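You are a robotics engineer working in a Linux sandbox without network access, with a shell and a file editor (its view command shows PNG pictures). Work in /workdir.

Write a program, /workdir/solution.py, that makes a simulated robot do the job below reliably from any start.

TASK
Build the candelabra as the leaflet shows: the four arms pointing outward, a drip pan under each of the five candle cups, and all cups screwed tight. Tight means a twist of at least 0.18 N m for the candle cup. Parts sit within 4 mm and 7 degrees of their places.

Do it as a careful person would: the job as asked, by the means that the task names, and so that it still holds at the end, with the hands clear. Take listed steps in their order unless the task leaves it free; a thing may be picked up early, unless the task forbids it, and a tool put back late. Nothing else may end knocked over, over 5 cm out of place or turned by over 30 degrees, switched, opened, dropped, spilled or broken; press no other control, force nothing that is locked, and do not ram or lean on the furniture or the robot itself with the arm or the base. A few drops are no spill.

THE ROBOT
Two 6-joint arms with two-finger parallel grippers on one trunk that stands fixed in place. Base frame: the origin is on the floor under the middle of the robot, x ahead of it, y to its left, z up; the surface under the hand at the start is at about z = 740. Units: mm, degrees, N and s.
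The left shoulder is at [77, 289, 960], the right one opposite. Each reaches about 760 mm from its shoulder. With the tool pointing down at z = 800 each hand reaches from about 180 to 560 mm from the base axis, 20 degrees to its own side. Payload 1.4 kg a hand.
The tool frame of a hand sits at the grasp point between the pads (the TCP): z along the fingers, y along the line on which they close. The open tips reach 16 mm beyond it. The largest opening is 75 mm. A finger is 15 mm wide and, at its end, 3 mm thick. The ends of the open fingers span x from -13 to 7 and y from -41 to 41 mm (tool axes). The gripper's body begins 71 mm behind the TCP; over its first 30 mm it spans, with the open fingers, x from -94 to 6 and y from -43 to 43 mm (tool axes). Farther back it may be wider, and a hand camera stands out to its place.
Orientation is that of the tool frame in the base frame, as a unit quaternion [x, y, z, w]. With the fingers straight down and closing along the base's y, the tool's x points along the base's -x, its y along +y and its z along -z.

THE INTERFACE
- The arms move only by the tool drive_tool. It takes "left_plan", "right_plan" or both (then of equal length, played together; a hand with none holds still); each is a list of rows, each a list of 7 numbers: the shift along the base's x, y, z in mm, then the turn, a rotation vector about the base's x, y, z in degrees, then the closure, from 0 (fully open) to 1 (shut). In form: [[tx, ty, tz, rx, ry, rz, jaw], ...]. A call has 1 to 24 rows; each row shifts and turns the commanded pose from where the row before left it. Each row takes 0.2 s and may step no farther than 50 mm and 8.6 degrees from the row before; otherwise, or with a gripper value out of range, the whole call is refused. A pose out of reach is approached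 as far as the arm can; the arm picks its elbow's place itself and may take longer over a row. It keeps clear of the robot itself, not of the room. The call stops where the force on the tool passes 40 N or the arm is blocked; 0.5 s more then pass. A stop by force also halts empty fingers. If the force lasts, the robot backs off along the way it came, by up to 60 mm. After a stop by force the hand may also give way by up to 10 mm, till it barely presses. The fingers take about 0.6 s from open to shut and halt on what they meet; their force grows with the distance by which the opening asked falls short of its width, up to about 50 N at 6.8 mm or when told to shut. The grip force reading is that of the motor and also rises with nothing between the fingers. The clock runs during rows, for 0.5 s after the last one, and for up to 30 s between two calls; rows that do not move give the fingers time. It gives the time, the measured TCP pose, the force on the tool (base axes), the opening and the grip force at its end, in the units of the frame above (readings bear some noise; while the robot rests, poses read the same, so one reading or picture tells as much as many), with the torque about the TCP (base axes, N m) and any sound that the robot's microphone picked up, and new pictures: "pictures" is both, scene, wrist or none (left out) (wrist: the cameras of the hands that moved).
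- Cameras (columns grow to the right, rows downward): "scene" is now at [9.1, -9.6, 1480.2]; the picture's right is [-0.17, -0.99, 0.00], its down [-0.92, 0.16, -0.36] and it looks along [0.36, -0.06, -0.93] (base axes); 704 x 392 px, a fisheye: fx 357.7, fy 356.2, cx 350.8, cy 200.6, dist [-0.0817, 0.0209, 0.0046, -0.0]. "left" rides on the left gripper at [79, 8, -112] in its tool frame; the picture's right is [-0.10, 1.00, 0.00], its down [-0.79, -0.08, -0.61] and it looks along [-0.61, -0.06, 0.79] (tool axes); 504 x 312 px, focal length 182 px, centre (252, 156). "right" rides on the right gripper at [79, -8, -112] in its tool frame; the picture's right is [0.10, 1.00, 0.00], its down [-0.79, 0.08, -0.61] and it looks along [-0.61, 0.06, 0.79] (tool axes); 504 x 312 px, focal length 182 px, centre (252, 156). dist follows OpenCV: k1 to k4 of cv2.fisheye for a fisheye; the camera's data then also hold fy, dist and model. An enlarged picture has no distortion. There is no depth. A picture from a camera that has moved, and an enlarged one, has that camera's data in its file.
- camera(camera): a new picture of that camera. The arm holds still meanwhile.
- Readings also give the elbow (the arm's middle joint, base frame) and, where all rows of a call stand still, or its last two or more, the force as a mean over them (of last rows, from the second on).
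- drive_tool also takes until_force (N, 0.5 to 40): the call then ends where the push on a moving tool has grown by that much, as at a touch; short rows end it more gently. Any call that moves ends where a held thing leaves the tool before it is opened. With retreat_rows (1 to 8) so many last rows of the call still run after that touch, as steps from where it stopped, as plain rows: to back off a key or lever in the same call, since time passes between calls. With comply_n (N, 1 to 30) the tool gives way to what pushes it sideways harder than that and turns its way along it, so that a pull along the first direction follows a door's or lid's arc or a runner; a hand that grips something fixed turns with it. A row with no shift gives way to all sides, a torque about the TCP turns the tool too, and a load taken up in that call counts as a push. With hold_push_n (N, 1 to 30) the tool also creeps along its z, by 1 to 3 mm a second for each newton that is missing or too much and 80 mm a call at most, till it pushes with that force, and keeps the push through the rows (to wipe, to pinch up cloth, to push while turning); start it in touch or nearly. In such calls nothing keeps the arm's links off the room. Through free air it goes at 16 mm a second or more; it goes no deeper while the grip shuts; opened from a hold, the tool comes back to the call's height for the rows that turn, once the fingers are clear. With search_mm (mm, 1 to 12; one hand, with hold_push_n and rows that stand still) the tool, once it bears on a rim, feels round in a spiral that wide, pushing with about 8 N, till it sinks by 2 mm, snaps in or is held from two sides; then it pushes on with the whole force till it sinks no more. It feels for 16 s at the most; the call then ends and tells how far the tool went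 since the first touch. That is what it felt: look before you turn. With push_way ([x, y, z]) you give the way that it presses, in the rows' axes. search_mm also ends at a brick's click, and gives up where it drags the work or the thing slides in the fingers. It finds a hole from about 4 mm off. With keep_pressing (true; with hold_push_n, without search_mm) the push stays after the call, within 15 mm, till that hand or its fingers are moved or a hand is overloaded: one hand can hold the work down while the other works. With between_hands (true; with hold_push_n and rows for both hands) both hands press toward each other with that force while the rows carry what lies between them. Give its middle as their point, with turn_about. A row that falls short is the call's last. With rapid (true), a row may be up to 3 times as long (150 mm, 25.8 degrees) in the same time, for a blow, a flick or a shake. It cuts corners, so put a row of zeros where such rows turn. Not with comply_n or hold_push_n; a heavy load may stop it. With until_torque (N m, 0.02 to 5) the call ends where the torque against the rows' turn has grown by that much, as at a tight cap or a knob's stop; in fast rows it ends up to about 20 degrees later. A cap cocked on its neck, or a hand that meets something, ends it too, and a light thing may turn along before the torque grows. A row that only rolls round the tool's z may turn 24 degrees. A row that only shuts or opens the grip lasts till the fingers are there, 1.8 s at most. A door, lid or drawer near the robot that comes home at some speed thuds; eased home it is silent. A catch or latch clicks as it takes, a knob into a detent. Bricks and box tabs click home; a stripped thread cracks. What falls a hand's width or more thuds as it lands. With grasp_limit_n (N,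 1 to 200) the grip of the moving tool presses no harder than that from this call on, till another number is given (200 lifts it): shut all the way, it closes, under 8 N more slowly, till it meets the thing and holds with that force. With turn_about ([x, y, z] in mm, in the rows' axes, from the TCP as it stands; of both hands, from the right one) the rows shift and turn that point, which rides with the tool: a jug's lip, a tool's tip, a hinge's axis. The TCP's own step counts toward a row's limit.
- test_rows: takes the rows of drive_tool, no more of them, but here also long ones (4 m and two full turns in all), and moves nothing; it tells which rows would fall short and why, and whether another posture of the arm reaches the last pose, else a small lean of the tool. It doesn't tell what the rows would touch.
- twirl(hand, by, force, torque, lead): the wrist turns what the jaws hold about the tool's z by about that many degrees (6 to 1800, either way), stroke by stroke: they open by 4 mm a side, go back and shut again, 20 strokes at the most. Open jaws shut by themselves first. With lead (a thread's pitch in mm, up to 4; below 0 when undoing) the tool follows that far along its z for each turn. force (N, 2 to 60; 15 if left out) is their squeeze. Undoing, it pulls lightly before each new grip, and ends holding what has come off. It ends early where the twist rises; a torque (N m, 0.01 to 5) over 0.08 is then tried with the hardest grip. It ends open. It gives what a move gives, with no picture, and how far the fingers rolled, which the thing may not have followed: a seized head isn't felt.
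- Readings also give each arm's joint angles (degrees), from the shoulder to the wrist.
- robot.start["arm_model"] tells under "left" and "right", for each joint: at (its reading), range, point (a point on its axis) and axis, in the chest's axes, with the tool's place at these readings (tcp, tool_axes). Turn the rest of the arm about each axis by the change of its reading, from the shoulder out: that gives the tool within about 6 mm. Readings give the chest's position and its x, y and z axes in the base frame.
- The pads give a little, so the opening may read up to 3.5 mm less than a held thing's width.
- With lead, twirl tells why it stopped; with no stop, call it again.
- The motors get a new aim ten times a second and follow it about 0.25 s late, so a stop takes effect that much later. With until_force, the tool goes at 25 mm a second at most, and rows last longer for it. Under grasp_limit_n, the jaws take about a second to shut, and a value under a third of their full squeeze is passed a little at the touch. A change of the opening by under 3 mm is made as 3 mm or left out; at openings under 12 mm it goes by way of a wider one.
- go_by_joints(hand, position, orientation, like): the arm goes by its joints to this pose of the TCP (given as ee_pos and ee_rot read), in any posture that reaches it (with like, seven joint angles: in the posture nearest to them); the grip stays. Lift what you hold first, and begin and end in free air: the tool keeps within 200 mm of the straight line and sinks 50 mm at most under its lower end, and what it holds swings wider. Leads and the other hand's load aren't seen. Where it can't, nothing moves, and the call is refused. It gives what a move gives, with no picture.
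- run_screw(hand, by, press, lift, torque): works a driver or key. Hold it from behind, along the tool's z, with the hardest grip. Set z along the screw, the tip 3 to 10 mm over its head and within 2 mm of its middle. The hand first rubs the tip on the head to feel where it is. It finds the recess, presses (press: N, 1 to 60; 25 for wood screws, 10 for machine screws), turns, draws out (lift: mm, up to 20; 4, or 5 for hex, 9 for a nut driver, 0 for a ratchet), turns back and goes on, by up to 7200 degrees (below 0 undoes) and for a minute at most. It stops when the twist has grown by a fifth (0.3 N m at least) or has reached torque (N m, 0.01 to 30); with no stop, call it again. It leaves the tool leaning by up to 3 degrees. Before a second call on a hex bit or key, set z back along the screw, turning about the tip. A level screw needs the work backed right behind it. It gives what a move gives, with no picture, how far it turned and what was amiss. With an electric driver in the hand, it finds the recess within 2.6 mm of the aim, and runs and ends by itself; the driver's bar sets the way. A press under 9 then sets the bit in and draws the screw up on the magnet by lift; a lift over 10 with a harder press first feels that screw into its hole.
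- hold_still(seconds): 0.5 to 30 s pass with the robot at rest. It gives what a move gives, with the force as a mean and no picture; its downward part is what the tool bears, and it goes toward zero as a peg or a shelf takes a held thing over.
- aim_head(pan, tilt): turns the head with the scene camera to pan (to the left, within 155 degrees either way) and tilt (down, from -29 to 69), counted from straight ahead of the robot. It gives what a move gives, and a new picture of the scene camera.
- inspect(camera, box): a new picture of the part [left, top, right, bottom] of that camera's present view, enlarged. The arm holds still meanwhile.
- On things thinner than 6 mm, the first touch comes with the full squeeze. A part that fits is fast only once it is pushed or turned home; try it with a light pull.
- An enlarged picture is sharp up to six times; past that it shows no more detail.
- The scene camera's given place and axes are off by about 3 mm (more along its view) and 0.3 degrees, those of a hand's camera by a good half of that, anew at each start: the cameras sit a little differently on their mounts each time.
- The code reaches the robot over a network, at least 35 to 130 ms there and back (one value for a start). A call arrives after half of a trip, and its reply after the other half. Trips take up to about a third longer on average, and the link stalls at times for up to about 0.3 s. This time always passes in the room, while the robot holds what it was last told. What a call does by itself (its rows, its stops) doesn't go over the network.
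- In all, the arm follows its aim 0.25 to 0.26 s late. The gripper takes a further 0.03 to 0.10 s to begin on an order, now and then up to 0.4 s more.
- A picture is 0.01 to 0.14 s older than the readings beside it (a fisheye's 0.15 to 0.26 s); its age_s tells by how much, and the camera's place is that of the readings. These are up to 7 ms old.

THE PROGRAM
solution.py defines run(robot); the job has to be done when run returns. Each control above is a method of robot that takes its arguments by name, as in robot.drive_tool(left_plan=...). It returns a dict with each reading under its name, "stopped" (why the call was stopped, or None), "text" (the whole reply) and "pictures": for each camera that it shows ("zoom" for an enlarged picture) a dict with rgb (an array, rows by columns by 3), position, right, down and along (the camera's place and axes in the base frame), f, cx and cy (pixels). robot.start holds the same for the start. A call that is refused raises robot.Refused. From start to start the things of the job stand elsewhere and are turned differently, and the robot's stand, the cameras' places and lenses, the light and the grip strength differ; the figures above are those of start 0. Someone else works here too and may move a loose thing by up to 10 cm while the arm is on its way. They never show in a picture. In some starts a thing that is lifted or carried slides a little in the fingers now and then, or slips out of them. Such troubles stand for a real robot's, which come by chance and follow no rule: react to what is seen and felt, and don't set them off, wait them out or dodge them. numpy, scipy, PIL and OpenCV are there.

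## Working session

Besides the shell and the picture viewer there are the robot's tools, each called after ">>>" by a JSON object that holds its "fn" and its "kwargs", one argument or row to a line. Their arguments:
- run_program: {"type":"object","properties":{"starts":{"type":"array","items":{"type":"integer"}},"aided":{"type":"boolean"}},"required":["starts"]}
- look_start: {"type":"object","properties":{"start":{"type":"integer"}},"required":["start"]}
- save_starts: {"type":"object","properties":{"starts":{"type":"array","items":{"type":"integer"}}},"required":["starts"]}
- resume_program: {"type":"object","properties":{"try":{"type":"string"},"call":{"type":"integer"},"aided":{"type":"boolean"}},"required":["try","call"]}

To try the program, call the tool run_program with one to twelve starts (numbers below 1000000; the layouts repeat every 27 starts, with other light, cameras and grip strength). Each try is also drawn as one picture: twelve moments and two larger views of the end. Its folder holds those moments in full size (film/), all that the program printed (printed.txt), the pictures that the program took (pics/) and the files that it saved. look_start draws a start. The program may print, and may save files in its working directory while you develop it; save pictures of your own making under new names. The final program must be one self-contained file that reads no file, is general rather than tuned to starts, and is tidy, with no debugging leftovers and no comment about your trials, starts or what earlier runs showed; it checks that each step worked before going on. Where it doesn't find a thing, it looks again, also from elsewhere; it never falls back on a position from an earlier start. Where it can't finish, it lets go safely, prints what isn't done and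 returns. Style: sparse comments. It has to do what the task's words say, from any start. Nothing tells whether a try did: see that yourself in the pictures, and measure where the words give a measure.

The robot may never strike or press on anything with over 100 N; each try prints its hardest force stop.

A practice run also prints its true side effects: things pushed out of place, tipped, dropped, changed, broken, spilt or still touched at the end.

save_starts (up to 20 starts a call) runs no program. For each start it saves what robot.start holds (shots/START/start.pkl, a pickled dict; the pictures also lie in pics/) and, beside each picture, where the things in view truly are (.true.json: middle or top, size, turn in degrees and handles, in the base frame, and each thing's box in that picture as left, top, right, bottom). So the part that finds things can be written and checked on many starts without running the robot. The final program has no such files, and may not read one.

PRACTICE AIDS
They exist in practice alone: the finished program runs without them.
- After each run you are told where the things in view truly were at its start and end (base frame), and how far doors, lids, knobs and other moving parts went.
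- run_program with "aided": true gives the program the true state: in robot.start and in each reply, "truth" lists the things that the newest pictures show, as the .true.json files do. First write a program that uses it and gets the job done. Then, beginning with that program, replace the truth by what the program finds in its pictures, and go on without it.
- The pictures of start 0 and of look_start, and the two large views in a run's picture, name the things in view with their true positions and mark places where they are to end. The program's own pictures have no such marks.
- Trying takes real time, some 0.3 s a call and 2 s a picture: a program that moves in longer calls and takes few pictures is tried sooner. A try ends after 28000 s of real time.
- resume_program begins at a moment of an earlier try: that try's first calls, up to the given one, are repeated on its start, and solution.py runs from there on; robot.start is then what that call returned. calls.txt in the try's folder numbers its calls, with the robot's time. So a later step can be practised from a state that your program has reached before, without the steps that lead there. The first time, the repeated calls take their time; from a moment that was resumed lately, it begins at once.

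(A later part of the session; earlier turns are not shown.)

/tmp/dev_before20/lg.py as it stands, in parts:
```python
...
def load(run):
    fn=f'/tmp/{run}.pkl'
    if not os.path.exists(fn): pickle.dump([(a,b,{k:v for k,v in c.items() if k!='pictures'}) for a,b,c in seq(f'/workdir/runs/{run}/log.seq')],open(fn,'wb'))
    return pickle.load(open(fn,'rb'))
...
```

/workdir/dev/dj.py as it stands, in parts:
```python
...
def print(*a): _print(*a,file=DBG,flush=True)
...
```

>>> {"fn": "run_program", "kwargs": {
  "starts": [228,123,87,88,89,20,21,22,23,24,25,26]
}}

```text
start 228: the program ran to its end; ended at 1873 s after 1356 calls; force stops 0; side effects: none; picture: runs/033_start228/film.png
truly, at the start (base frame, mm): candelabra foot middle [480.0, 201.0, 830.0], turned -58.0 degrees; chased stem middle [292.0, 115.0, 762.0], turned -112.0 degrees; blue bead middle [526.0, 84.0, 749.0], turned 3.0 degrees; arm hub middle [307.0, 548.0, 753.0], turned -36.0 degrees; scrolled arm middle [404.0, 601.0, 766.0], turned -62.0 degrees; drip pan middle [486.0, -70.0, 746.0], turned -58.0 degrees; scrolled arm middle [357.0, 207.0, 766.0], turned -96.0 degrees; drip pan middle [350.0, 307.0, 746.0], turned 32.0 degrees; scrolled arm middle [332.0, 436.0, 773.0], turned -178.0 degrees; drip pan middle [558.0, -233.0, 746.0], turned 57.0 degrees; scrolled arm middle [496.0, 535.0, 766.0], turned -13.0 degrees; drip pan middle [395.0, 8.0, 746.0], turned 87.0 degrees; drip pan middle [269.0, -74.0, 746.0], turned 57.0 degrees; candle cup middle [462.0, 2.0, 756.0], turned -97.0 degrees; candle cup middle [335.0, -48.0, 756.0], turned 178.0 degrees; candle cup middle [369.0, -177.0, 756.0], turned -96.0 degrees
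truly, at the end (base frame, mm): candelabra foot middle [369.0, 33.0, 830.0], turned -57.0 degrees; chased stem middle [369.0, 34.0, 796.0], turned -54.0 degrees; blue bead middle [369.0, 33.0, 828.0], turned 16.0 degrees; arm hub middle [369.0, 33.0, 850.0], turned -137.0 degrees; flanged neck middle [369.0, 34.0, 889.0], turned 139.0 degrees; scrolled arm middle [334.0, 1.0, 865.0], turned -138.0 degrees; drip pan middle [318.0, 89.0, 885.0], turned -56.0 degrees; scrolled arm middle [401.0, -2.0, 865.0], turned -49.0 degrees; drip pan middle [369.0, 34.0, 913.0], turned -5.0 degrees; scrolled arm middle [337.0, 69.0, 865.0], turned 133.0 degrees; drip pan middle [312.0, -19.0, 885.0], turned 91.0 degrees; scrolled arm middle [405.0, 65.0, 865.0], turned 41.0 degrees; drip pan middle [421.0, -23.0, 886.0], turned 40.0 degrees; drip pan middle [427.0, 84.0, 885.0], turned 70.0 degrees; candle cup middle [369.0, 33.0, 928.0], turned 165.0 degrees; candle cup middle [317.0, 90.0, 900.0], turned -164.0 degrees

start 123: the program ran to its end; ended at 1428 s after 1067 calls; force stops 0; side effects: none; picture: runs/033_start123/film.png
truly, at the start (base frame, mm): candelabra foot middle [510.0, 75.0, 830.0], turned 93.0 degrees; chased stem middle [567.0, -52.0, 762.0], turned -5.0 degrees; blue bead middle [730.0, 275.0, 749.0], turned 146.0 degrees; arm hub middle [588.0, 243.0, 753.0], turned 141.0 degrees; flanged neck middle [452.0, 303.0, 758.0], turned 81.0 degrees; scrolled arm middle [372.0, 315.0, 766.0], turned -142.0 degrees; drip pan middle [381.0, 108.0, 746.0], turned -34.0 degrees; scrolled arm middle [650.0, 50.0, 766.0], turned 63.0 degrees; drip pan middle [677.0, -273.0, 746.0], turned -2.0 degrees; scrolled arm middle [438.0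, 409.0, 766.0], turned 123.0 degrees; drip pan middle [382.0, -132.0, 746.0], turned -2.0 degrees; scrolled arm middle [511.0, 212.0, 772.0], turned 90.0 degrees; drip pan middle [478.0, -149.0, 746.0], turned 60.0 degrees; drip pan middle [628.0, -145.0, 746.0], turned -146.0 degrees; candle cup middle [664.0, -375.0, 756.0], turned 116.0 degrees; candle cup middle [565.0, -391.0, 756.0], turned -88.0 degrees
truly, at the end (base frame, mm): candelabra foot middle [376.0, 14.0, 830.0], turned 91.0 degrees; chased stem middle [376.0, 15.0, 796.0], turned -14.0 degrees; blue bead middle [376.0, 14.0, 828.0], turned 112.0 degrees; arm hub middle [376.0, 14.0, 850.0], turned 124.0 degrees; flanged neck middle [376.0, 15.0, 889.0], turned 22.0 degrees; scrolled arm middle [351.0, 55.0, 865.0], turned 121.0 degrees; drip pan middle [376.0, 15.0, 913.0], turned -53.0 degrees; scrolled arm middle [416.0, 40.0, 865.0], turned 32.0 degrees; drip pan middle [337.0, 80.0, 885.0], turned 30.0 degrees; scrolled arm middle [336.0, -11.0, 865.0], turned -148.0 degrees; drip pan middle [312.0, -27.0, 886.0], turned 49.0 degrees; scrolled arm middle [402.0, -27.0, 865.0], turned -58.0 degrees; drip pan middle [417.0, -51.0, 885.0], turned 64.0 degrees; drip pan middle [441.0, 55.0, 886.0], turned -125.0 degrees; candle cup middle [441.0, 55.0, 900.0], turned 143.0 degrees; candle cup middle [417.0, -51.0, 900.0], turned -67.0 degrees

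start 87: the program ran to its end; ended at 1478 s after 1133 calls; force stops 0; side effects: none; picture: runs/033_start87/film.png
truly, at the start (base frame, mm): candelabra foot middle [501.0, 74.0, 830.0], turned -172.0 degrees; chased stem middle [235.0, 243.0, 762.0], turned -24.0 degrees; blue bead middle [461.0, -41.0, 749.0], turned 163.0 degrees; arm hub middle [604.0, 462.0, 753.0], turned 8.0 degrees; flanged neck middle [458.0, 466.0, 758.0], turned 3.0 degrees; scrolled arm middle [353.0, 170.0, 766.0], turned -16.0 degrees; drip pan middle [280.0, 2.0, 746.0], turned 104.0 degrees; scrolled arm middle [273.0, 145.0, 766.0], turned -109.0 degrees; drip pan middle [307.0, -184.0, 746.0], turned 111.0 degrees; scrolled arm middle [492.0, 207.0, 766.0], turned -124.0 degrees; drip pan middle [345.0, -78.0, 746.0], turned -126.0 degrees; scrolled arm middle [528.0, -78.0, 766.0], turned -73.0 degrees; drip pan middle [482.0, -202.0, 746.0], turned -81.0 degrees; drip pan middle [386.0, 102.0, 746.0], turned -66.0 degrees; candle cup middle [287.0, -269.0, 756.0], turned 129.0 degrees; candle cup middle [433.0, -384.0, 756.0], turned 133.0 degrees
truly, at the end (base frame, mm): candelabra foot middle [363.0, 8.0, 830.0], turned -173.0 degrees; chased stem middle [363.0, 8.0, 796.0], turned -55.0 degrees; blue bead middle [363.0, 8.0, 828.0], turned -177.0 degrees; arm hub middle [364.0, 8.0, 850.0], turned -50.0 degrees; flanged neck middle [364.0, 8.0, 889.0], turned -76.0 degrees; scrolled arm middle [401.0, 37.0, 865.0], turned 37.0 degrees; drip pan middle [424.0, 54.0, 885.0], turned 112.0 degrees; scrolled arm middle [394.0, -30.0, 865.0], turned -51.0 degrees; drip pan middle [304.0, -39.0, 886.0], turned 129.0 degrees; scrolled arm middle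 [335.0, 46.0, 865.0], turned 125.0 degrees; drip pan middle [412.0, -52.0, 885.0], turned -129.0 degrees; scrolled arm middle [326.0, -22.0, 865.0], turned -143.0 degrees; drip pan middle [320.0, 70.0, 885.0], turned -16.0 degrees; drip pan middle [363.0, 8.0, 913.0], turned -86.0 degrees; candle cup middle [303.0, -40.0, 901.0], turned 115.0 degrees; candle cup middle [424.0, 54.0, 900.0], turned 168.0 degrees

start 88: the program ran to its end; ended at 1480 s after 1143 calls; force stops 0; side effects: none; picture: runs/033_start88/film.png
truly, at the start (base frame, mm): candelabra foot middle [645.0, -52.0, 830.0], turned 81.0 degrees; chased stem middle [509.0, -71.0, 762.0], turned -92.0 degrees; blue bead middle [653.0, 293.0, 749.0], turned -14.0 degrees; arm hub middle [626.0, 199.0, 753.0], turned 11.0 degrees; flanged neck middle [583.0, 281.0, 758.0], turned -154.0 degrees; scrolled arm middle [670.0, 65.0, 766.0], turned 24.0 degrees; drip pan middle [670.0, -188.0, 746.0], turned -134.0 degrees; scrolled arm middle [465.0, 251.0, 766.0], turned 15.0 degrees; drip pan middle [500.0, -340.0, 746.0], turned -102.0 degrees; scrolled arm middle [484.0, -211.0, 766.0], turned -37.0 degrees; drip pan middle [439.0, -64.0, 746.0], turned 71.0 degrees; scrolled arm middle [462.0, -144.0, 766.0], turned 7.0 degrees; drip pan middle [404.0, -283.0, 746.0], turned -4.0 degrees; drip pan middle [568.0, -551.0, 746.0], turned 35.0 degrees; candle cup middle [590.0, -396.0, 756.0], turned 134.0 degrees; candle cup middle [579.0, -224.0, 756.0], turned 11.0 degrees
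truly, at the end (base frame, mm): candelabra foot middle [433.0, -17.0, 830.0], turned 72.0 degrees; chased stem middle [432.0, -17.0, 796.0], turned -93.0 degrees; blue bead middle [433.0, -17.0, 828.0], turned -48.0 degrees; arm hub middle [433.0, -17.0, 850.0], turned -56.0 degrees; flanged neck middle [433.0, -17.0, 889.0], turned -178.0 degrees; scrolled arm middle [473.0, 9.0, 865.0], turned 32.0 degrees; drip pan middle [498.0, 24.0, 886.0], turned -102.0 degrees; scrolled arm middle [394.0, -44.0, 865.0], turned -146.0 degrees; drip pan middle [433.0, -17.0, 913.0], turned -67.0 degrees; scrolled arm middle [459.0, -57.0, 865.0], turned -58.0 degrees; drip pan middle [392.0, 48.0, 885.0], turned 77.0 degrees; scrolled arm middle [407.0, 23.0, 865.0], turned 123.0 degrees; drip pan middle [370.0, -60.0, 885.0], turned 30.0 degrees; drip pan middle [474.0, -81.0, 885.0], turned 88.0 degrees; candle cup middle [498.0, 24.0, 900.0], turned 177.0 degrees; candle cup middle [391.0, 48.0, 900.0], turned 39.0 degrees

start 89: the program ran to its end; ended at 1387 s after 1038 calls; force stops 0; side effects: none; picture: runs/033_start89/film.png
truly, at the start (base frame, mm): candelabra foot middle [541.0, 99.0, 830.0], turned 3.0 degrees; chased stem middle [646.0, -81.0, 762.0], turned -162.0 degrees; blue bead middle [402.0, 6.0, 749.0], turned 118.0 degrees; arm hub middle [472.0, 461.0, 753.0], turned 81.0 degrees; flanged neck middle [644.0, 334.0, 758.0], turned -121.0 degrees; scrolled arm middle [639.0, 168.0, 766.0], turned 77.0 degrees; drip pan middle [386.0, -80.0, 746.0], turned -89.0 degrees; scrolled arm middle [524.0, -5.0, 766.0], turned 30.0 degrees; drip pan middle [361.0, -253.0, 746.0], turned -14.0 degrees; scrolled arm middle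 [343.0, 271.0, 766.0], turned -115.0 degrees; drip pan middle [457.0, -158.0, 746.0], turned -75.0 degrees; scrolled arm middle [555.0, 357.0, 766.0], turned 22.0 degrees; drip pan middle [389.0, 106.0, 746.0], turned 179.0 degrees; drip pan middle [593.0, -277.0, 746.0], turned 40.0 degrees; candle cup middle [523.0, -245.0, 756.0], turned -116.0 degrees; candle cup middle [456.0, -264.0, 756.0], turned 116.0 degrees
truly, at the end (base frame, mm): candelabra foot middle [386.0, 25.0, 830.0], turned 5.0 degrees; chased stem middle [386.0, 25.0, 796.0], turned -130.0 degrees; blue bead middle [386.0, 25.0, 828.0], turned 130.0 degrees; arm hub middle [386.0, 25.0, 850.0], turned 42.0 degrees; flanged neck middle [386.0, 25.0, 889.0], turned -171.0 degrees; scrolled arm middle [356.0, 62.0, 865.0], turned 129.0 degrees; drip pan middle [386.0, 25.0, 913.0], turned -79.0 degrees; scrolled arm middle [423.0, 56.0, 865.0], turned 39.0 degrees; drip pan middle [329.0, -25.0, 885.0], turned 28.0 degrees; scrolled arm middle [351.0, -7.0, 865.0], turned -138.0 degrees; drip pan middle [338.0, 84.0, 885.0], turned -16.0 degrees; scrolled arm middle [417.0, -11.0, 865.0], turned -50.0 degrees; drip pan middle [446.0, 74.0, 886.0], turned 170.0 degrees; drip pan middle [435.0, -33.0, 886.0], turned 69.0 degrees; candle cup middle [436.0, -33.0, 901.0], turned -110.0 degrees; candle cup middle [329.0, -26.0, 900.0], turned 135.0 degrees

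start 20: the program ran to its end; ended at 1339 s after 1060 calls; force stops 0; side effects: none; picture: runs/033_start20/film.png
truly, at the start (base frame, mm): candelabra foot middle [465.0, -20.0, 830.0], turned 137.0 degrees; chased stem middle [622.0, 221.0, 762.0], turned -54.0 degrees; blue bead middle [558.0, 200.0, 749.0], turned 95.0 degrees; arm hub middle [299.0, 304.0, 753.0], turned -116.0 degrees; flanged neck middle [464.0, 271.0, 758.0], turned -29.0 degrees; scrolled arm middle [383.0, -190.0, 766.0], turned -47.0 degrees; drip pan middle [335.0, -417.0, 746.0], turned 162.0 degrees; scrolled arm middle [405.0, 361.0, 766.0], turned 35.0 degrees; drip pan middle [466.0, -457.0, 746.0], turned -61.0 degrees; scrolled arm middle [377.0, 271.0, 766.0], turned 61.0 degrees; drip pan middle [301.0, -206.0, 746.0], turned 166.0 degrees; scrolled arm middle [355.0, 134.0, 773.0], turned -58.0 degrees; drip pan middle [560.0, -379.0, 746.0], turned -25.0 degrees; drip pan middle [473.0, -157.0, 746.0], turned -114.0 degrees; candle cup middle [652.0, -461.0, 756.0], turned 92.0 degrees; candle cup middle [370.0, -281.0, 756.0], turned 140.0 degrees
truly, at the end (base frame, mm): candelabra foot middle [381.0, -11.0, 830.0], turned 131.0 degrees; chased stem middle [382.0, -11.0, 796.0], turned -95.0 degrees; blue bead middle [381.0, -11.0, 828.0], turned 65.0 degrees; arm hub middle [381.0, -11.0, 850.0], turned -132.0 degrees; flanged neck middle [382.0, -11.0, 889.0], turned -72.0 degrees; scrolled arm middle [415.0, 23.0, 865.0], turned 45.0 degrees; drip pan middle [326.0, 41.0, 886.0], turned -131.0 degrees; scrolled arm middle [417.0, -43.0, 865.0], turned -42.0 degrees; drip pan middle [329.0, -68.0, 885.0], turned -3.0 degrees; scrolled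 arm middle [348.0, -46.0, 865.0], turned -133.0 degrees; drip pan middle [439.0, -63.0, 885.0], turned 144.0 degrees; scrolled arm middle [346.0, 22.0, 865.0], turned 136.0 degrees; drip pan middle [381.0, -12.0, 913.0], turned 23.0 degrees; drip pan middle [435.0, 44.0, 885.0], turned -99.0 degrees; candle cup middle [435.0, 44.0, 900.0], turned 146.0 degrees; candle cup middle [329.0, -68.0, 900.0], turned 140.0 degrees

start 21: the program ran to its end; ended at 1323 s after 1049 calls; force stops 0; side effects: none; picture: runs/033_start21/film.png
truly, at the start (base frame, mm): candelabra foot middle [391.0, 112.0, 830.0], turned 163.0 degrees; chased stem middle [681.0, 415.0, 762.0], turned -81.0 degrees; blue bead middle [524.0, 376.0, 749.0], turned 98.0 degrees; arm hub middle [447.0, 376.0, 753.0], turned -122.0 degrees; flanged neck middle [589.0, 357.0, 758.0], turned 38.0 degrees; scrolled arm middle [566.0, 64.0, 766.0], turned 94.0 degrees; drip pan middle [592.0, 190.0, 746.0], turned 43.0 degrees; scrolled arm middle [520.0, 202.0, 766.0], turned -106.0 degrees; drip pan middle [449.0, -292.0, 746.0], turned -87.0 degrees; scrolled arm middle [495.0, 85.0, 766.0], turned 88.0 degrees; drip pan middle [507.0, -130.0, 746.0], turned 71.0 degrees; scrolled arm middle [548.0, -69.0, 766.0], turned 176.0 degrees; drip pan middle [418.0, -151.0, 746.0], turned -118.0 degrees; drip pan middle [427.0, -37.0, 746.0], turned 62.0 degrees; candle cup middle [420.0, -232.0, 756.0], turned -98.0 degrees; candle cup middle [646.0, -131.0, 756.0], turned 117.0 degrees
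truly, at the end (base frame, mm): candelabra foot middle [383.0, 13.0, 830.0], turned 160.0 degrees; chased stem middle [383.0, 13.0, 796.0], turned -132.0 degrees; blue bead middle [383.0, 13.0, 828.0], turned 45.0 degrees; arm hub middle [384.0, 13.0, 850.0], turned -134.0 degrees; flanged neck middle [383.0, 13.0, 889.0], turned -7.0 degrees; scrolled arm middle [417.0, 47.0, 865.0], turned 46.0 degrees; drip pan middle [437.0, 69.0, 886.0], turned 11.0 degrees; scrolled arm middle [417.0, -21.0, 865.0], turned -46.0 degrees; drip pan middle [329.0, -41.0, 885.0], turned -43.0 degrees; scrolled arm middle [350.0, 47.0, 865.0], turned 133.0 degrees; drip pan middle [383.0, 13.0, 913.0], turned 98.0 degrees; scrolled arm middle [349.0, -21.0, 865.0], turned -136.0 degrees; drip pan middle [332.0, 69.0, 885.0], turned -86.0 degrees; drip pan middle [437.0, -42.0, 886.0], turned 64.0 degrees; candle cup middle [437.0, -42.0, 901.0], turned -88.0 degrees; candle cup middle [437.0, 68.0, 900.0], turned 128.0 degrees

start 22: the program ran to its end; ended at 1437 s after 1125 calls; force stops 0; side effects: none; picture: runs/033_start22/film.png
truly, at the start (base frame, mm): candelabra foot middle [501.0, 60.0, 830.0], turned -90.0 degrees; chased stem middle [395.0, 145.0, 762.0], turned -110.0 degrees; blue bead middle [584.0, 180.0, 749.0], turned 107.0 degrees; arm hub middle [422.0, 448.0, 753.0], turned 157.0 degrees; flanged neck middle [657.0, 368.0, 758.0], turned 154.0 degrees; scrolled arm middle [346.0, 359.0, 766.0], turned 16.0 degrees; drip pan middle [393.0, 27.0, 746.0], turned -40.0 degrees; scrolled arm middle [317.0, 157.0, 766.0], turned 31.0 degrees; drip pan middle [318.0, -222.0, 746.0], turned 171.0 degrees; scrolled arm middle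 [546.0, 249.0, 766.0], turned 154.0 degrees; drip pan middle [591.0, -224.0, 746.0], turned -93.0 degrees; scrolled arm middle [537.0, 357.0, 766.0], turned -87.0 degrees; drip pan middle [352.0, -111.0, 746.0], turned 53.0 degrees; drip pan middle [556.0, -38.0, 746.0], turned 87.0 degrees; candle cup middle [297.0, -18.0, 756.0], turned 60.0 degrees; candle cup middle [486.0, -88.0, 756.0], turned -68.0 degrees
truly, at the end (base frame, mm): candelabra foot middle [382.0, -3.0, 830.0], turned -93.0 degrees; chased stem middle [382.0, -3.0, 796.0], turned -121.0 degrees; blue bead middle [382.0, -3.0, 828.0], turned 76.0 degrees; arm hub middle [382.0, -4.0, 850.0], turned 137.0 degrees; flanged neck middle [383.0, -3.0, 889.0], turned 108.0 degrees; scrolled arm middle [349.0, -38.0, 865.0], turned -135.0 degrees; drip pan middle [329.0, -58.0, 886.0], turned -52.0 degrees; scrolled arm middle [416.0, 30.0, 865.0], turned 45.0 degrees; drip pan middle [437.0, -58.0, 886.0], turned -149.0 degrees; scrolled arm middle [347.0, 29.0, 865.0], turned 137.0 degrees; drip pan middle [326.0, 49.0, 885.0], turned -55.0 degrees; scrolled arm middle [416.0, -37.0, 865.0], turned -45.0 degrees; drip pan middle [382.0, -4.0, 913.0], turned 69.0 degrees; drip pan middle [437.0, 50.0, 886.0], turned 92.0 degrees; candle cup middle [329.0, -58.0, 901.0], turned 6.0 degrees; candle cup middle [326.0, 49.0, 900.0], turned -145.0 degrees

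start 23: the program ran to its end; ended at 1463 s after 1086 calls; force stops 0; side effects: none; picture: runs/033_start23/film.png
truly, at the start (base frame, mm): candelabra foot middle [342.0, 155.0, 830.0], turned 61.0 degrees; chased stem middle [473.0, 58.0, 762.0], turned -96.0 degrees; blue bead middle [327.0, 534.0, 749.0], turned 25.0 degrees; arm hub middle [615.0, 443.0, 753.0], turned -30.0 degrees; flanged neck middle [320.0, 459.0, 758.0], turned -24.0 degrees; scrolled arm middle [470.0, 248.0, 766.0], turned -111.0 degrees; drip pan middle [274.0, -58.0, 746.0], turned 98.0 degrees; scrolled arm middle [255.0, 287.0, 766.0], turned -81.0 degrees; drip pan middle [592.0, -162.0, 746.0], turned 177.0 degrees; scrolled arm middle [480.0, 407.0, 766.0], turned 101.0 degrees; drip pan middle [429.0, -165.0, 746.0], turned -158.0 degrees; scrolled arm middle [545.0, 201.0, 766.0], turned 122.0 degrees; drip pan middle [409.0, -274.0, 746.0], turned 136.0 degrees; drip pan middle [469.0, -14.0, 746.0], turned -50.0 degrees; candle cup middle [301.0, 35.0, 756.0], turned 115.0 degrees; candle cup middle [455.0, 132.0, 756.0], turned -4.0 degrees
truly, at the end (base frame, mm): candelabra foot middle [361.0, 10.0, 830.0], turned 60.0 degrees; chased stem middle [361.0, 10.0, 796.0], turned -116.0 degrees; blue bead middle [361.0, 10.0, 828.0], turned -63.0 degrees; arm hub middle [362.0, 10.0, 850.0], turned -50.0 degrees; flanged neck middle [362.0, 10.0, 889.0], turned -93.0 degrees; scrolled arm middle [399.0, 39.0, 865.0], turned 37.0 degrees; drip pan middle [412.0, -50.0, 885.0], turned 79.0 degrees; scrolled arm middle [324.0, -20.0, 865.0], turned -142.0 degrees; drip pan middle [422.0, 57.0, 886.0], turned -155.0 degrees; scrolled arm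 middle [393.0, -27.0, 865.0], turned -50.0 degrees; drip pan middle [316.0, 71.0, 885.0], turned -93.0 degrees; scrolled arm middle [333.0, 48.0, 865.0], turned 126.0 degrees; drip pan middle [302.0, -39.0, 886.0], turned 173.0 degrees; drip pan middle [361.0, 9.0, 913.0], turned -41.0 degrees; candle cup middle [361.0, 10.0, 928.0], turned -31.0 degrees; candle cup middle [316.0, 71.0, 900.0], turned -43.0 degrees

start 24: the program ran to its end; ended at 960 s after 589 calls; force stops 0; side effects: none; picture: runs/033_start24/film.png
truly, at the start (base frame, mm): candelabra foot middle [468.0, 17.0, 830.0], turned -93.0 degrees; chased stem middle [585.0, 207.0, 762.0], turned 91.0 degrees; blue bead middle [661.0, 282.0, 749.0], turned -59.0 degrees; arm hub middle [403.0, 451.0, 753.0], turned -89.0 degrees; flanged neck middle [648.0, 201.0, 758.0], turned -114.0 degrees; scrolled arm middle [354.0, 101.0, 766.0], turned 88.0 degrees; drip pan middle [437.0, -109.0, 746.0], turned -60.0 degrees; scrolled arm middle [385.0, 265.0, 773.0], turned -173.0 degrees; drip pan middle [516.0, -194.0, 746.0], turned 27.0 degrees; scrolled arm middle [596.0, 67.0, 766.0], turned 77.0 degrees; drip pan middle [414.0, -260.0, 746.0], turned -13.0 degrees; scrolled arm middle [328.0, 192.0, 766.0], turned 93.0 degrees; drip pan middle [575.0, -58.0, 746.0], turned -14.0 degrees; drip pan middle [348.0, -71.0, 746.0], turned 94.0 degrees; candle cup middle [373.0, -406.0, 756.0], turned -135.0 degrees; candle cup middle [525.0, -281.0, 756.0], turned -66.0 degrees
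truly, at the end (base frame, mm): candelabra foot middle [398.0, -31.0, 830.0], turned -93.0 degrees; chased stem middle [399.0, -31.0, 796.0], turned 59.0 degrees; blue bead middle [398.0, -32.0, 828.0], turned -110.0 degrees; arm hub middle [398.0, -31.0, 850.0], turned -133.0 degrees; flanged neck middle [648.0, 201.0, 758.0], turned -114.0 degrees; scrolled arm middle [365.0, -66.0, 864.0], turned -133.0 degrees; drip pan middle [480.0, -375.0, 746.0], turned -100.0 degrees; scrolled arm middle [379.0, 284.0, 759.0], turned -173.0 degrees; drip pan middle [516.0, -194.0, 746.0], turned 27.0 degrees; scrolled arm middle [431.0, 4.0, 865.0], turned 47.0 degrees; drip pan middle [414.0, -260.0, 746.0], turned -13.0 degrees; scrolled arm middle [434.0, -64.0, 864.0], turned -43.0 degrees; drip pan middle [575.0, -58.0, 746.0], turned -14.0 degrees; drip pan middle [421.0, -497.0, 746.0], turned 23.0 degrees; candle cup middle [373.0, -406.0, 756.0], turned -135.0 degrees; candle cup middle [525.0, -281.0, 756.0], turned -66.0 degrees
Not done: the arm could not be taken. Still to be fitted: 1 arm, 1 neck, 5 pan, 5 cup.

start 25: the program ran to its end; ended at 1261 s after 1031 calls; force stops 0; side effects: none; picture: runs/033_start25/film.png
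truly, at the start (base frame, mm): candelabra foot middle [610.0, -46.0, 830.0], turned -100.0 degrees; chased stem middle [638.0, 253.0, 762.0], turned 158.0 degrees; blue bead middle [703.0, 271.0, 749.0], turned 18.0 degrees; arm hub middle [467.0, 226.0, 753.0], turned 63.0 degrees; flanged neck middle [533.0, 361.0, 758.0], turned 69.0 degrees; scrolled arm middle [462.0, -167.0, 766.0], turned 99.0 degrees; drip pan middle [443.0, 10.0, 746.0], turned -15.0 degrees; scrolled arm middle [544.0, 229.0, 766.0], turned 87.0 degrees; drip pan middle [477.0, -258.0, 746.0], turned 44.0 degrees; scrolled arm middle [526.0, -166.0, 766.0], turned 138.0 degrees; drip pan middle [569.0, -485.0, 746.0], turned 125.0 degrees; scrolled arm middle [651.0, 121.0, 766.0], turned 53.0 degrees; drip pan middle [554.0, -234.0, 746.0], turned -177.0 degrees; drip pan middle [445.0, -79.0, 746.0], turned 104.0 degrees; candle cup middle [676.0, -296.0, 756.0], turned 53.0 degrees; candle cup middle [602.0, -298.0, 756.0], turned -62.0 degrees
truly, at the end (base frame, mm): candelabra foot middle [424.0, -21.0, 830.0], turned -106.0 degrees; chased stem middle [424.0, -22.0, 796.0], turned 128.0 degrees; blue bead middle [424.0, -21.0, 828.0], turned -4.0 degrees; arm hub middle [425.0, -21.0, 850.0], turned 49.0 degrees; flanged neck middle [424.0, -22.0, 889.0], turned 25.0 degrees; scrolled arm middle [460.0, -53.0, 865.0], turned -44.0 degrees; drip pan middle [477.0, 37.0, 886.0], turned -16.0 degrees; scrolled arm middle [390.0, 12.0, 865.0], turned 136.0 degrees; drip pan middle [424.0, -22.0, 913.0], turned 71.0 degrees; scrolled arm middle [392.0, -56.0, 865.0], turned -133.0 degrees; drip pan middle [481.0, -73.0, 886.0], turned 173.0 degrees; scrolled arm middle [457.0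, 15.0, 865.0], turned 48.0 degrees; drip pan middle [373.0, -78.0, 886.0], turned -151.0 degrees; drip pan middle [370.0, 32.0, 885.0], turned 131.0 degrees; candle cup middle [369.0, 32.0, 900.0], turned 67.0 degrees; candle cup middle [481.0, -73.0, 901.0], turned -53.0 degrees

start 26: the program ran to its end; ended at 1422 s after 1080 calls; force stops 0; side effects: none; picture: runs/033_start26/film.png
truly, at the start (base frame, mm): candelabra foot middle [491.0, 1.0, 830.0], turned 99.0 degrees; chased stem middle [545.0, 116.0, 762.0], turned 76.0 degrees; blue bead middle [473.0, 338.0, 749.0], turned -174.0 degrees; arm hub middle [462.0, 112.0, 753.0], turned 65.0 degrees; flanged neck middle [510.0, 231.0, 758.0], turned -96.0 degrees; scrolled arm middle [291.0, 212.0, 772.0], turned 90.0 degrees; drip pan middle [426.0, -138.0, 746.0], turned 8.0 degrees; scrolled arm middle [329.0, 365.0, 766.0], turned 130.0 degrees; drip pan middle [339.0, -206.0, 746.0], turned 81.0 degrees; scrolled arm middle [273.0, 122.0, 766.0], turned 174.0 degrees; drip pan middle [255.0, -2.0, 746.0], turned 177.0 degrees; scrolled arm middle [574.0, 361.0, 766.0], turned -5.0 degrees; drip pan middle [371.0, 116.0, 746.0], turned 172.0 degrees; drip pan middle [536.0, -432.0, 746.0], turned -153.0 degrees; candle cup middle [326.0, -418.0, 756.0], turned -150.0 degrees; candle cup middle [259.0, -216.0, 756.0], turned 157.0 degrees
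truly, at the end (base frame, mm): candelabra foot middle [364.0, -5.0, 830.0], turned 97.0 degrees; chased stem middle [364.0, -5.0, 796.0], turned 78.0 degrees; blue bead middle [364.0, -5.0, 828.0], turned 137.0 degrees; arm hub middle [364.0, -5.0, 850.0], turned 40.0 degrees; flanged neck middle [364.0, -4.0, 889.0], turned -148.0 degrees; scrolled arm middle [402.0, 25.0, 865.0], turned 36.0 degrees; drip pan middle [306.0, -53.0, 885.0], turned -39.0 degrees; scrolled arm middle [334.0, 33.0, 865.0], turned 128.0 degrees; drip pan middle [365.0, -5.0, 913.0], turned 99.0 degrees; scrolled arm middle [327.0, -35.0, 865.0], turned -140.0 degrees; drip pan middle [411.0, -65.0, 886.0], turned 175.0 degrees; scrolled arm middle [394.0, -42.0, 865.0], turned -52.0 degrees; drip pan middle [426.0, 41.0, 885.0], turned 151.0 degrees; drip pan middle [316.0, 55.0, 886.0], turned -94.0 degrees; candle cup middle [317.0, 56.0, 901.0], turned -105.0 degrees; candle cup middle [412.0, -65.0, 901.0], turned 106.0 degrees
```

```bash
cd /workdir/runs; ls 033_start24 033_start24/film; ls 033_start24/pics | wc -l; ls 033_start24/pics | tail -8; python3 - <<'E'
from PIL import Image, ImageDraw
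import glob
S=[228,123,87,88,89,20,21,22,23,24,25,26]
out=Image.new('RGB',(4*440,3*330))
for i,s in enumerate(S):
    f=sorted(glob.glob(f'033_start{s}/film/*.png'))[-1]; im=Image.open(f).convert('RGB'); w,h=im.size
    c=im.crop((int(w*.39),int(h*.40),int(w*.61),int(h*.40+w*.165))).resize((440,330),Image.LANCZOS); ImageDraw.Draw(c).text((4,4),str(s),fill='yellow'); out.paste(c,(i%4*440,i//4*330))
out.save('/tmp/m.png'); print(im.size,f)
E
```

```text
033_start24:
calls.txt
film
film.png
pics
printed.txt
solution.py

033_start24/film:
00_0s.png
01_35s.png
02_87s.png
03_132s.png
04_209s.png
05_297s.png
06_427s.png
07_563s.png
08_660s.png
09_725s.png
10_855s.png
11_960s.png
552
630_zoom.json
630_zoom.png
631_zoom.json
631_zoom.png
632_zoom.json
632_zoom.png
633_zoom.json
633_zoom.png
(640, 400) 033_start26/film/11_1422s.png
```

View /tmp/m.png

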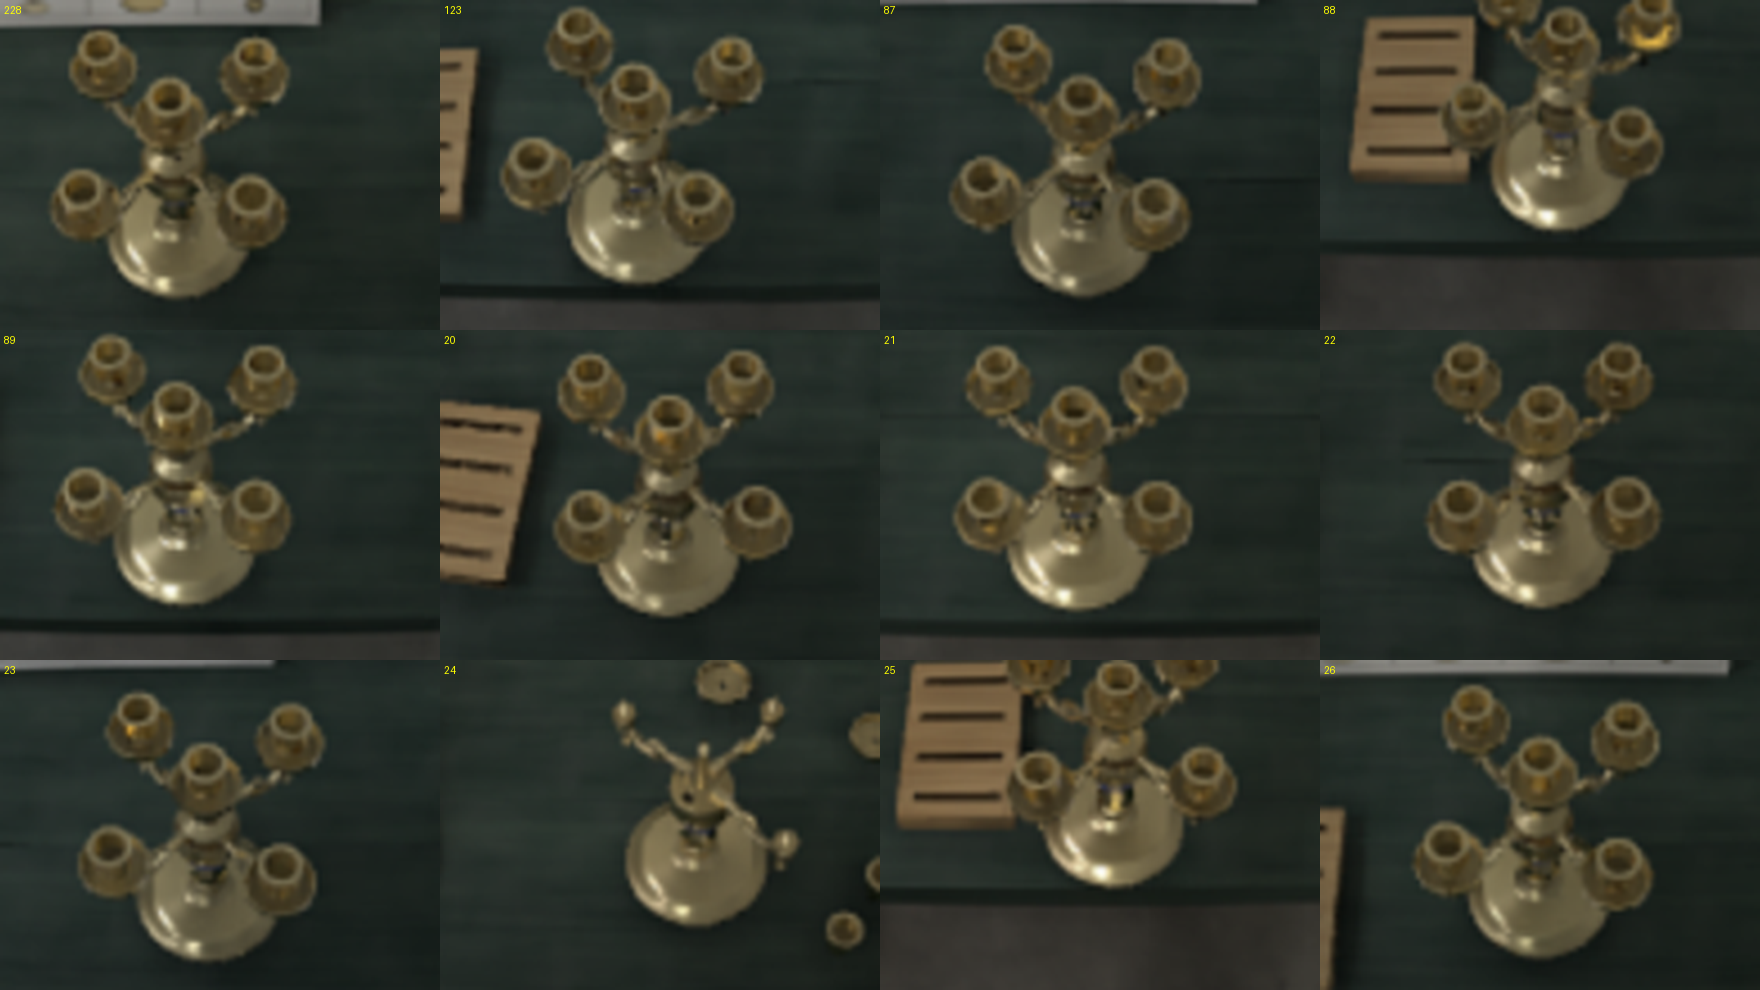

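View /workdir/runs/033_start24/film.png

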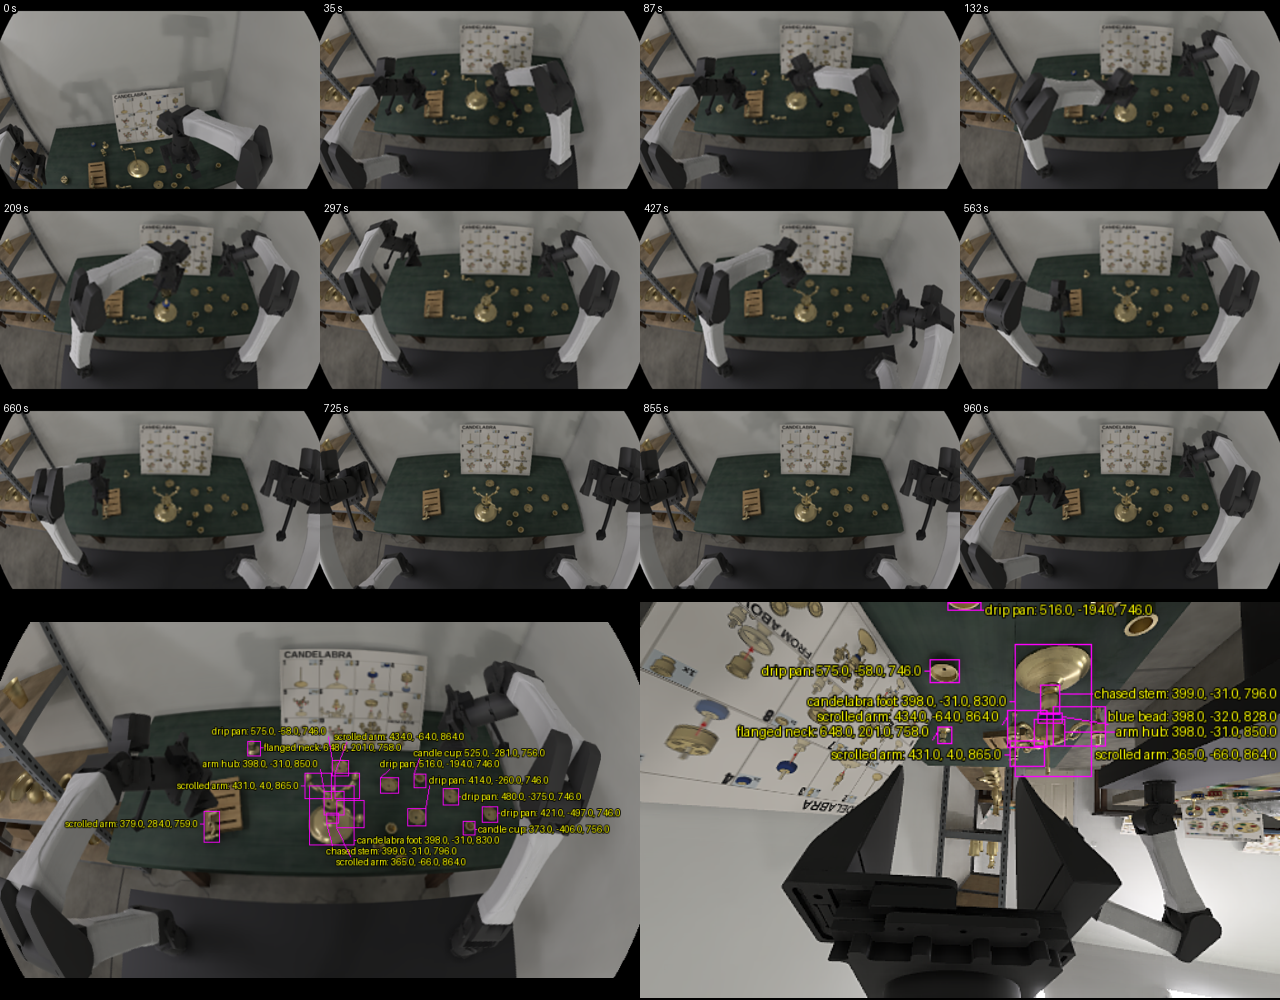

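```bash
cd /workdir/runs/033_start24; wc -l calls.txt; sed -n '340,480p' calls.txt | cut -c1-110 | awk '{printf "%s | ", $0; if (NR%3==0) print ""}' | cut -c1-330 | head -50; python3 - <<'E'
import glob,json
o=[]
for f in sorted(glob.glob('pics/*.json')):
    d=json.load(open(f)); n=int(f[5:8])
    if n>330 and n<520 and d['position'][2]<1300: o.append((n,[round(x) for x in d['position']]))
print(o); print(d.keys())
E
```

```text
589 calls.txt
340 438.4 s drive_tool | 341 439.2 s drive_tool | 342 440.1 s drive_tool | 
343 442.0 s drive_tool | 344 443.6 s drive_tool | 345 443.7 s inspect | 
346 444.0 s inspect | 347 450.1 s drive_tool | 348 450.3 s inspect | 
349 452.0 s drive_tool | 350 452.2 s inspect | 351 453.7 s drive_tool | 
352 454.6 s drive_tool | 353 455.9 s drive_tool | 354 457.9 s drive_tool | 
355 458.1 s inspect | 356 463.3 s drive_tool | 357 468.8 s drive_tool | 
358 473.5 s drive_tool | 359 473.6 s inspect | 360 473.8 s inspect | 
361 474.1 s inspect | 362 474.6 s inspect | 363 476.8 s drive_tool | 
364 477.6 s drive_tool | 365 477.8 s inspect | 366 478.0 s inspect | 
367 478.2 s inspect | 368 479.2 s drive_tool | 369 480.1 s drive_tool | 
370 481.0 s drive_tool | 371 481.9 s drive_tool | 372 482.8 s drive_tool | 
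373 483.7 s drive_tool | 374 484.6 s drive_tool | 375 484.8 s inspect | 
376 485.0 s inspect | 377 486.4 s drive_tool | 378 487.3 s drive_tool | 
379 488.2 s drive_tool | 380 489.1 s drive_tool | 381 489.9 s drive_tool | 
382 490.8 s drive_tool | 383 491.7 s drive_tool | 384 493.4 s drive_tool | 
385 494.8 s drive_tool | 386 495.0 s inspect | 387 495.2 s inspect | 
388 501.7 s drive_tool | 389 504.6 s drive_tool | 390 504.7 s inspect | 
391 506.4 s drive_tool | 392 506.6 s inspect | 393 508.1 s drive_tool | 
394 509.4 s drive_tool | 395 512.8 s drive_tool | 396 513.0 s inspect | 
397 513.2 s inspect | 398 515.9 s drive_tool | 399 517.3 s drive_tool | 
400 518.2 s drive_tool | 401 519.0 s drive_tool | 402 519.9 s drive_tool | 
403 520.7 s drive_tool | 404 521.6 s drive_tool | 405 522.5 s drive_tool | 
406 524.2 s drive_tool | 407 525.6 s drive_tool | 408 530.2 s drive_tool | 
409 534.0 s drive_tool | 410 535.2 s aim_head | 411 535.4 s inspect | 
412 535.5 s inspect | 413 535.7 s inspect | 414 536.0 s inspect | 
415 536.1 s inspect | 416 536.3 s inspect | 417 536.5 s inspect | 
418 536.6 s inspect | 419 544.0 s drive_tool | 420 548.1 s drive_tool | 
421 548.2 s inspect | 422 550.0 s drive_tool | 423 550.1 s inspect | 
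424 551.6 s drive_tool | 425 552.9 s drive_tool | 426 556.4 s drive_tool | 
427 556.5 s inspect | 428 556.8 s inspect | 429 559.3 s drive_tool | 
430 560.8 s drive_tool | 431 561.7 s drive_tool | 432 562.5 s drive_tool | 
433 563.4 s drive_tool | 434 564.2 s drive_tool | 435 565.1 s drive_tool | 
436 566.0 s drive_tool | 437 566.9 s drive_tool | 438 568.1 s drive_tool | 
439 569.6 s drive_tool | 440 574.1 s drive_tool | 441 578.2 s drive_tool | 
442 579.3 s aim_head | 443 579.5 s inspect | 444 579.7 s inspect | 
445 579.9 s inspect | 446 580.1 s inspect | 447 580.2 s inspect | 
448 580.4 s inspect | 449 580.6 s inspect | 450 580.8 s inspect | 
451 588.2 s drive_tool | 452 592.1 s drive_tool | 453 592.3 s inspect | 
454 594.0 s drive_tool | 455 594.2 s inspect | 456 595.7 s drive_tool | 
457 596.5 s drive_tool | 458 597.8 s drive_tool | 459 601.3 s drive_tool | 
460 601.4 s inspect | 461 601.6 s inspect | 462 604.2 s drive_tool | 
463 605.7 s drive_tool | 464 606.6 s drive_tool | 465 607.5 s drive_tool | 
466 608.3 s drive_tool | 467 609.3 s drive_tool | 468 610.1 s drive_tool | 
469 611.8 s drive_tool | 470 613.2 s drive_tool | 471 617.7 s drive_tool | 
472 621.6 s drive_tool | 473 623.0 s aim_head | 474 623.1 s inspect | 
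475 623.3 s inspect | 476 623.5 s inspect | 477 623.7 s inspect | 
478 623.9 s inspect | 479 624.0 s inspect | 480 624.2 s inspect | 
[(346, [501, 203, 900]), (349, [509, 194, 857]), (353, [497, 203, 898]), (355, [423, 162, 993]), (357, [117, -382, 1061]), (358, [423, 162, 993]), (359, [423, 162, 993]), (361, [412, 153, 968]), (362, [412, 152, 967]), (363, [117, -382, 1061]), (373, [413, 151, 955]), (374, [117, -382, 1061]), (384, [412, 150, 987]), (385, [117, -382, 1061]), (388, [439, 252, 900]), (390, [430, 244, 854]), (395, [437, 253, 898]), (399, [213, -130, 1001]), (400, [455, -408, 1006]), (402, [213, -130, 1001]), (403, [213, -130, 1002]), (406, [223, -117, 976]), (407, [223, -117, 976]), (408, [455, -408, 1006]), (416, [222, -118, 963]), (417, [455, -408, 1005]), (427, [222, -117, 996]), (428, [455, -407, 1005]), (432, [251, 252, 903]), (434, [267, 258, 858]), (438, [250, 256, 901]), (464, [245, 254, 892]), (466, [261, 254, 848]), (470, [241, 255, 891]), (497, [254, 254, 907]), (499, [269, 259, 859]), (504, [251, 256, 904])]
dict_keys(['position', 'right', 'down', 'along', 'f', 'cx', 'cy', 'age_s'])
```

```bash
cd /workdir/runs/033_start24; python3 - <<'E'
import glob,json
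from PIL import Image, ImageDraw
o=[]
for f in sorted(glob.glob('pics/*.json')):
    d=json.load(open(f)); n=int(f[5:8])
    if n>=430 and d['position'][2]<1300: o.append((n,f[:-4]+'png',[round(x) for x in d['position']]))
print([(n,p) for n,_,p in o])
o=o[:20]
out=Image.new('RGB',(4*420,((len(o)+3)//4)*260))
for i,(n,f,p) in enumerate(o):
    c=Image.open(f).convert('RGB').resize((420,260)); ImageDraw.Draw(c).text((4,4),str(n),fill='yellow'); out.paste(c,(i%4*420,i//4*260))
out.save('/tmp/m.png')
E
sed -n '480,520p' calls.txt | awk '{printf "%s %s %s | ", $1,$2,substr($4,1,3)}'
```

```text
[(432, [251, 252, 903]), (434, [267, 258, 858]), (438, [250, 256, 901]), (464, [245, 254, 892]), (466, [261, 254, 848]), (470, [241, 255, 891]), (497, [254, 254, 907]), (499, [269, 259, 859]), (504, [251, 256, 904]), (529, [292, 262, 941]), (531, [298, 263, 896]), (535, [294, 262, 938]), (559, [244, 315, 937])]
480 624.2 ins | 481 624.4 ins | 482 632.3 dri | 483 636.0 dri | 484 636.1 ins | 485 637.9 dri | 486 638.0 ins | 487 639.6 dri | 488 640.9 dri | 489 644.1 dri | 490 644.3 ins | 491 644.5 ins | 492 646.9 dri | 493 648.6 dri | 494 649.5 dri | 495 650.4 dri | 496 651.2 dri | 497 652.1 dri | 498 654.2 dri | 499 655.6 dri | 500 660.2 dri | 501 663.9 dri | 502 665.0 aim | 503 665.2 ins | 504 665.4 ins | 505 665.5 ins | 506 665.7 ins | 507 665.9 ins | 508 666.0 ins | 509 666.2 ins | 510 666.4 ins | 511 674.6 dri | 512 678.1 dri | 513 678.2 ins | 514 687.9 dri | 515 691.4 dri | 516 692.6 aim | 517 692.7 ins | 518 692.9 ins | 519 693.1 ins | 520 693.3 ins | 
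```

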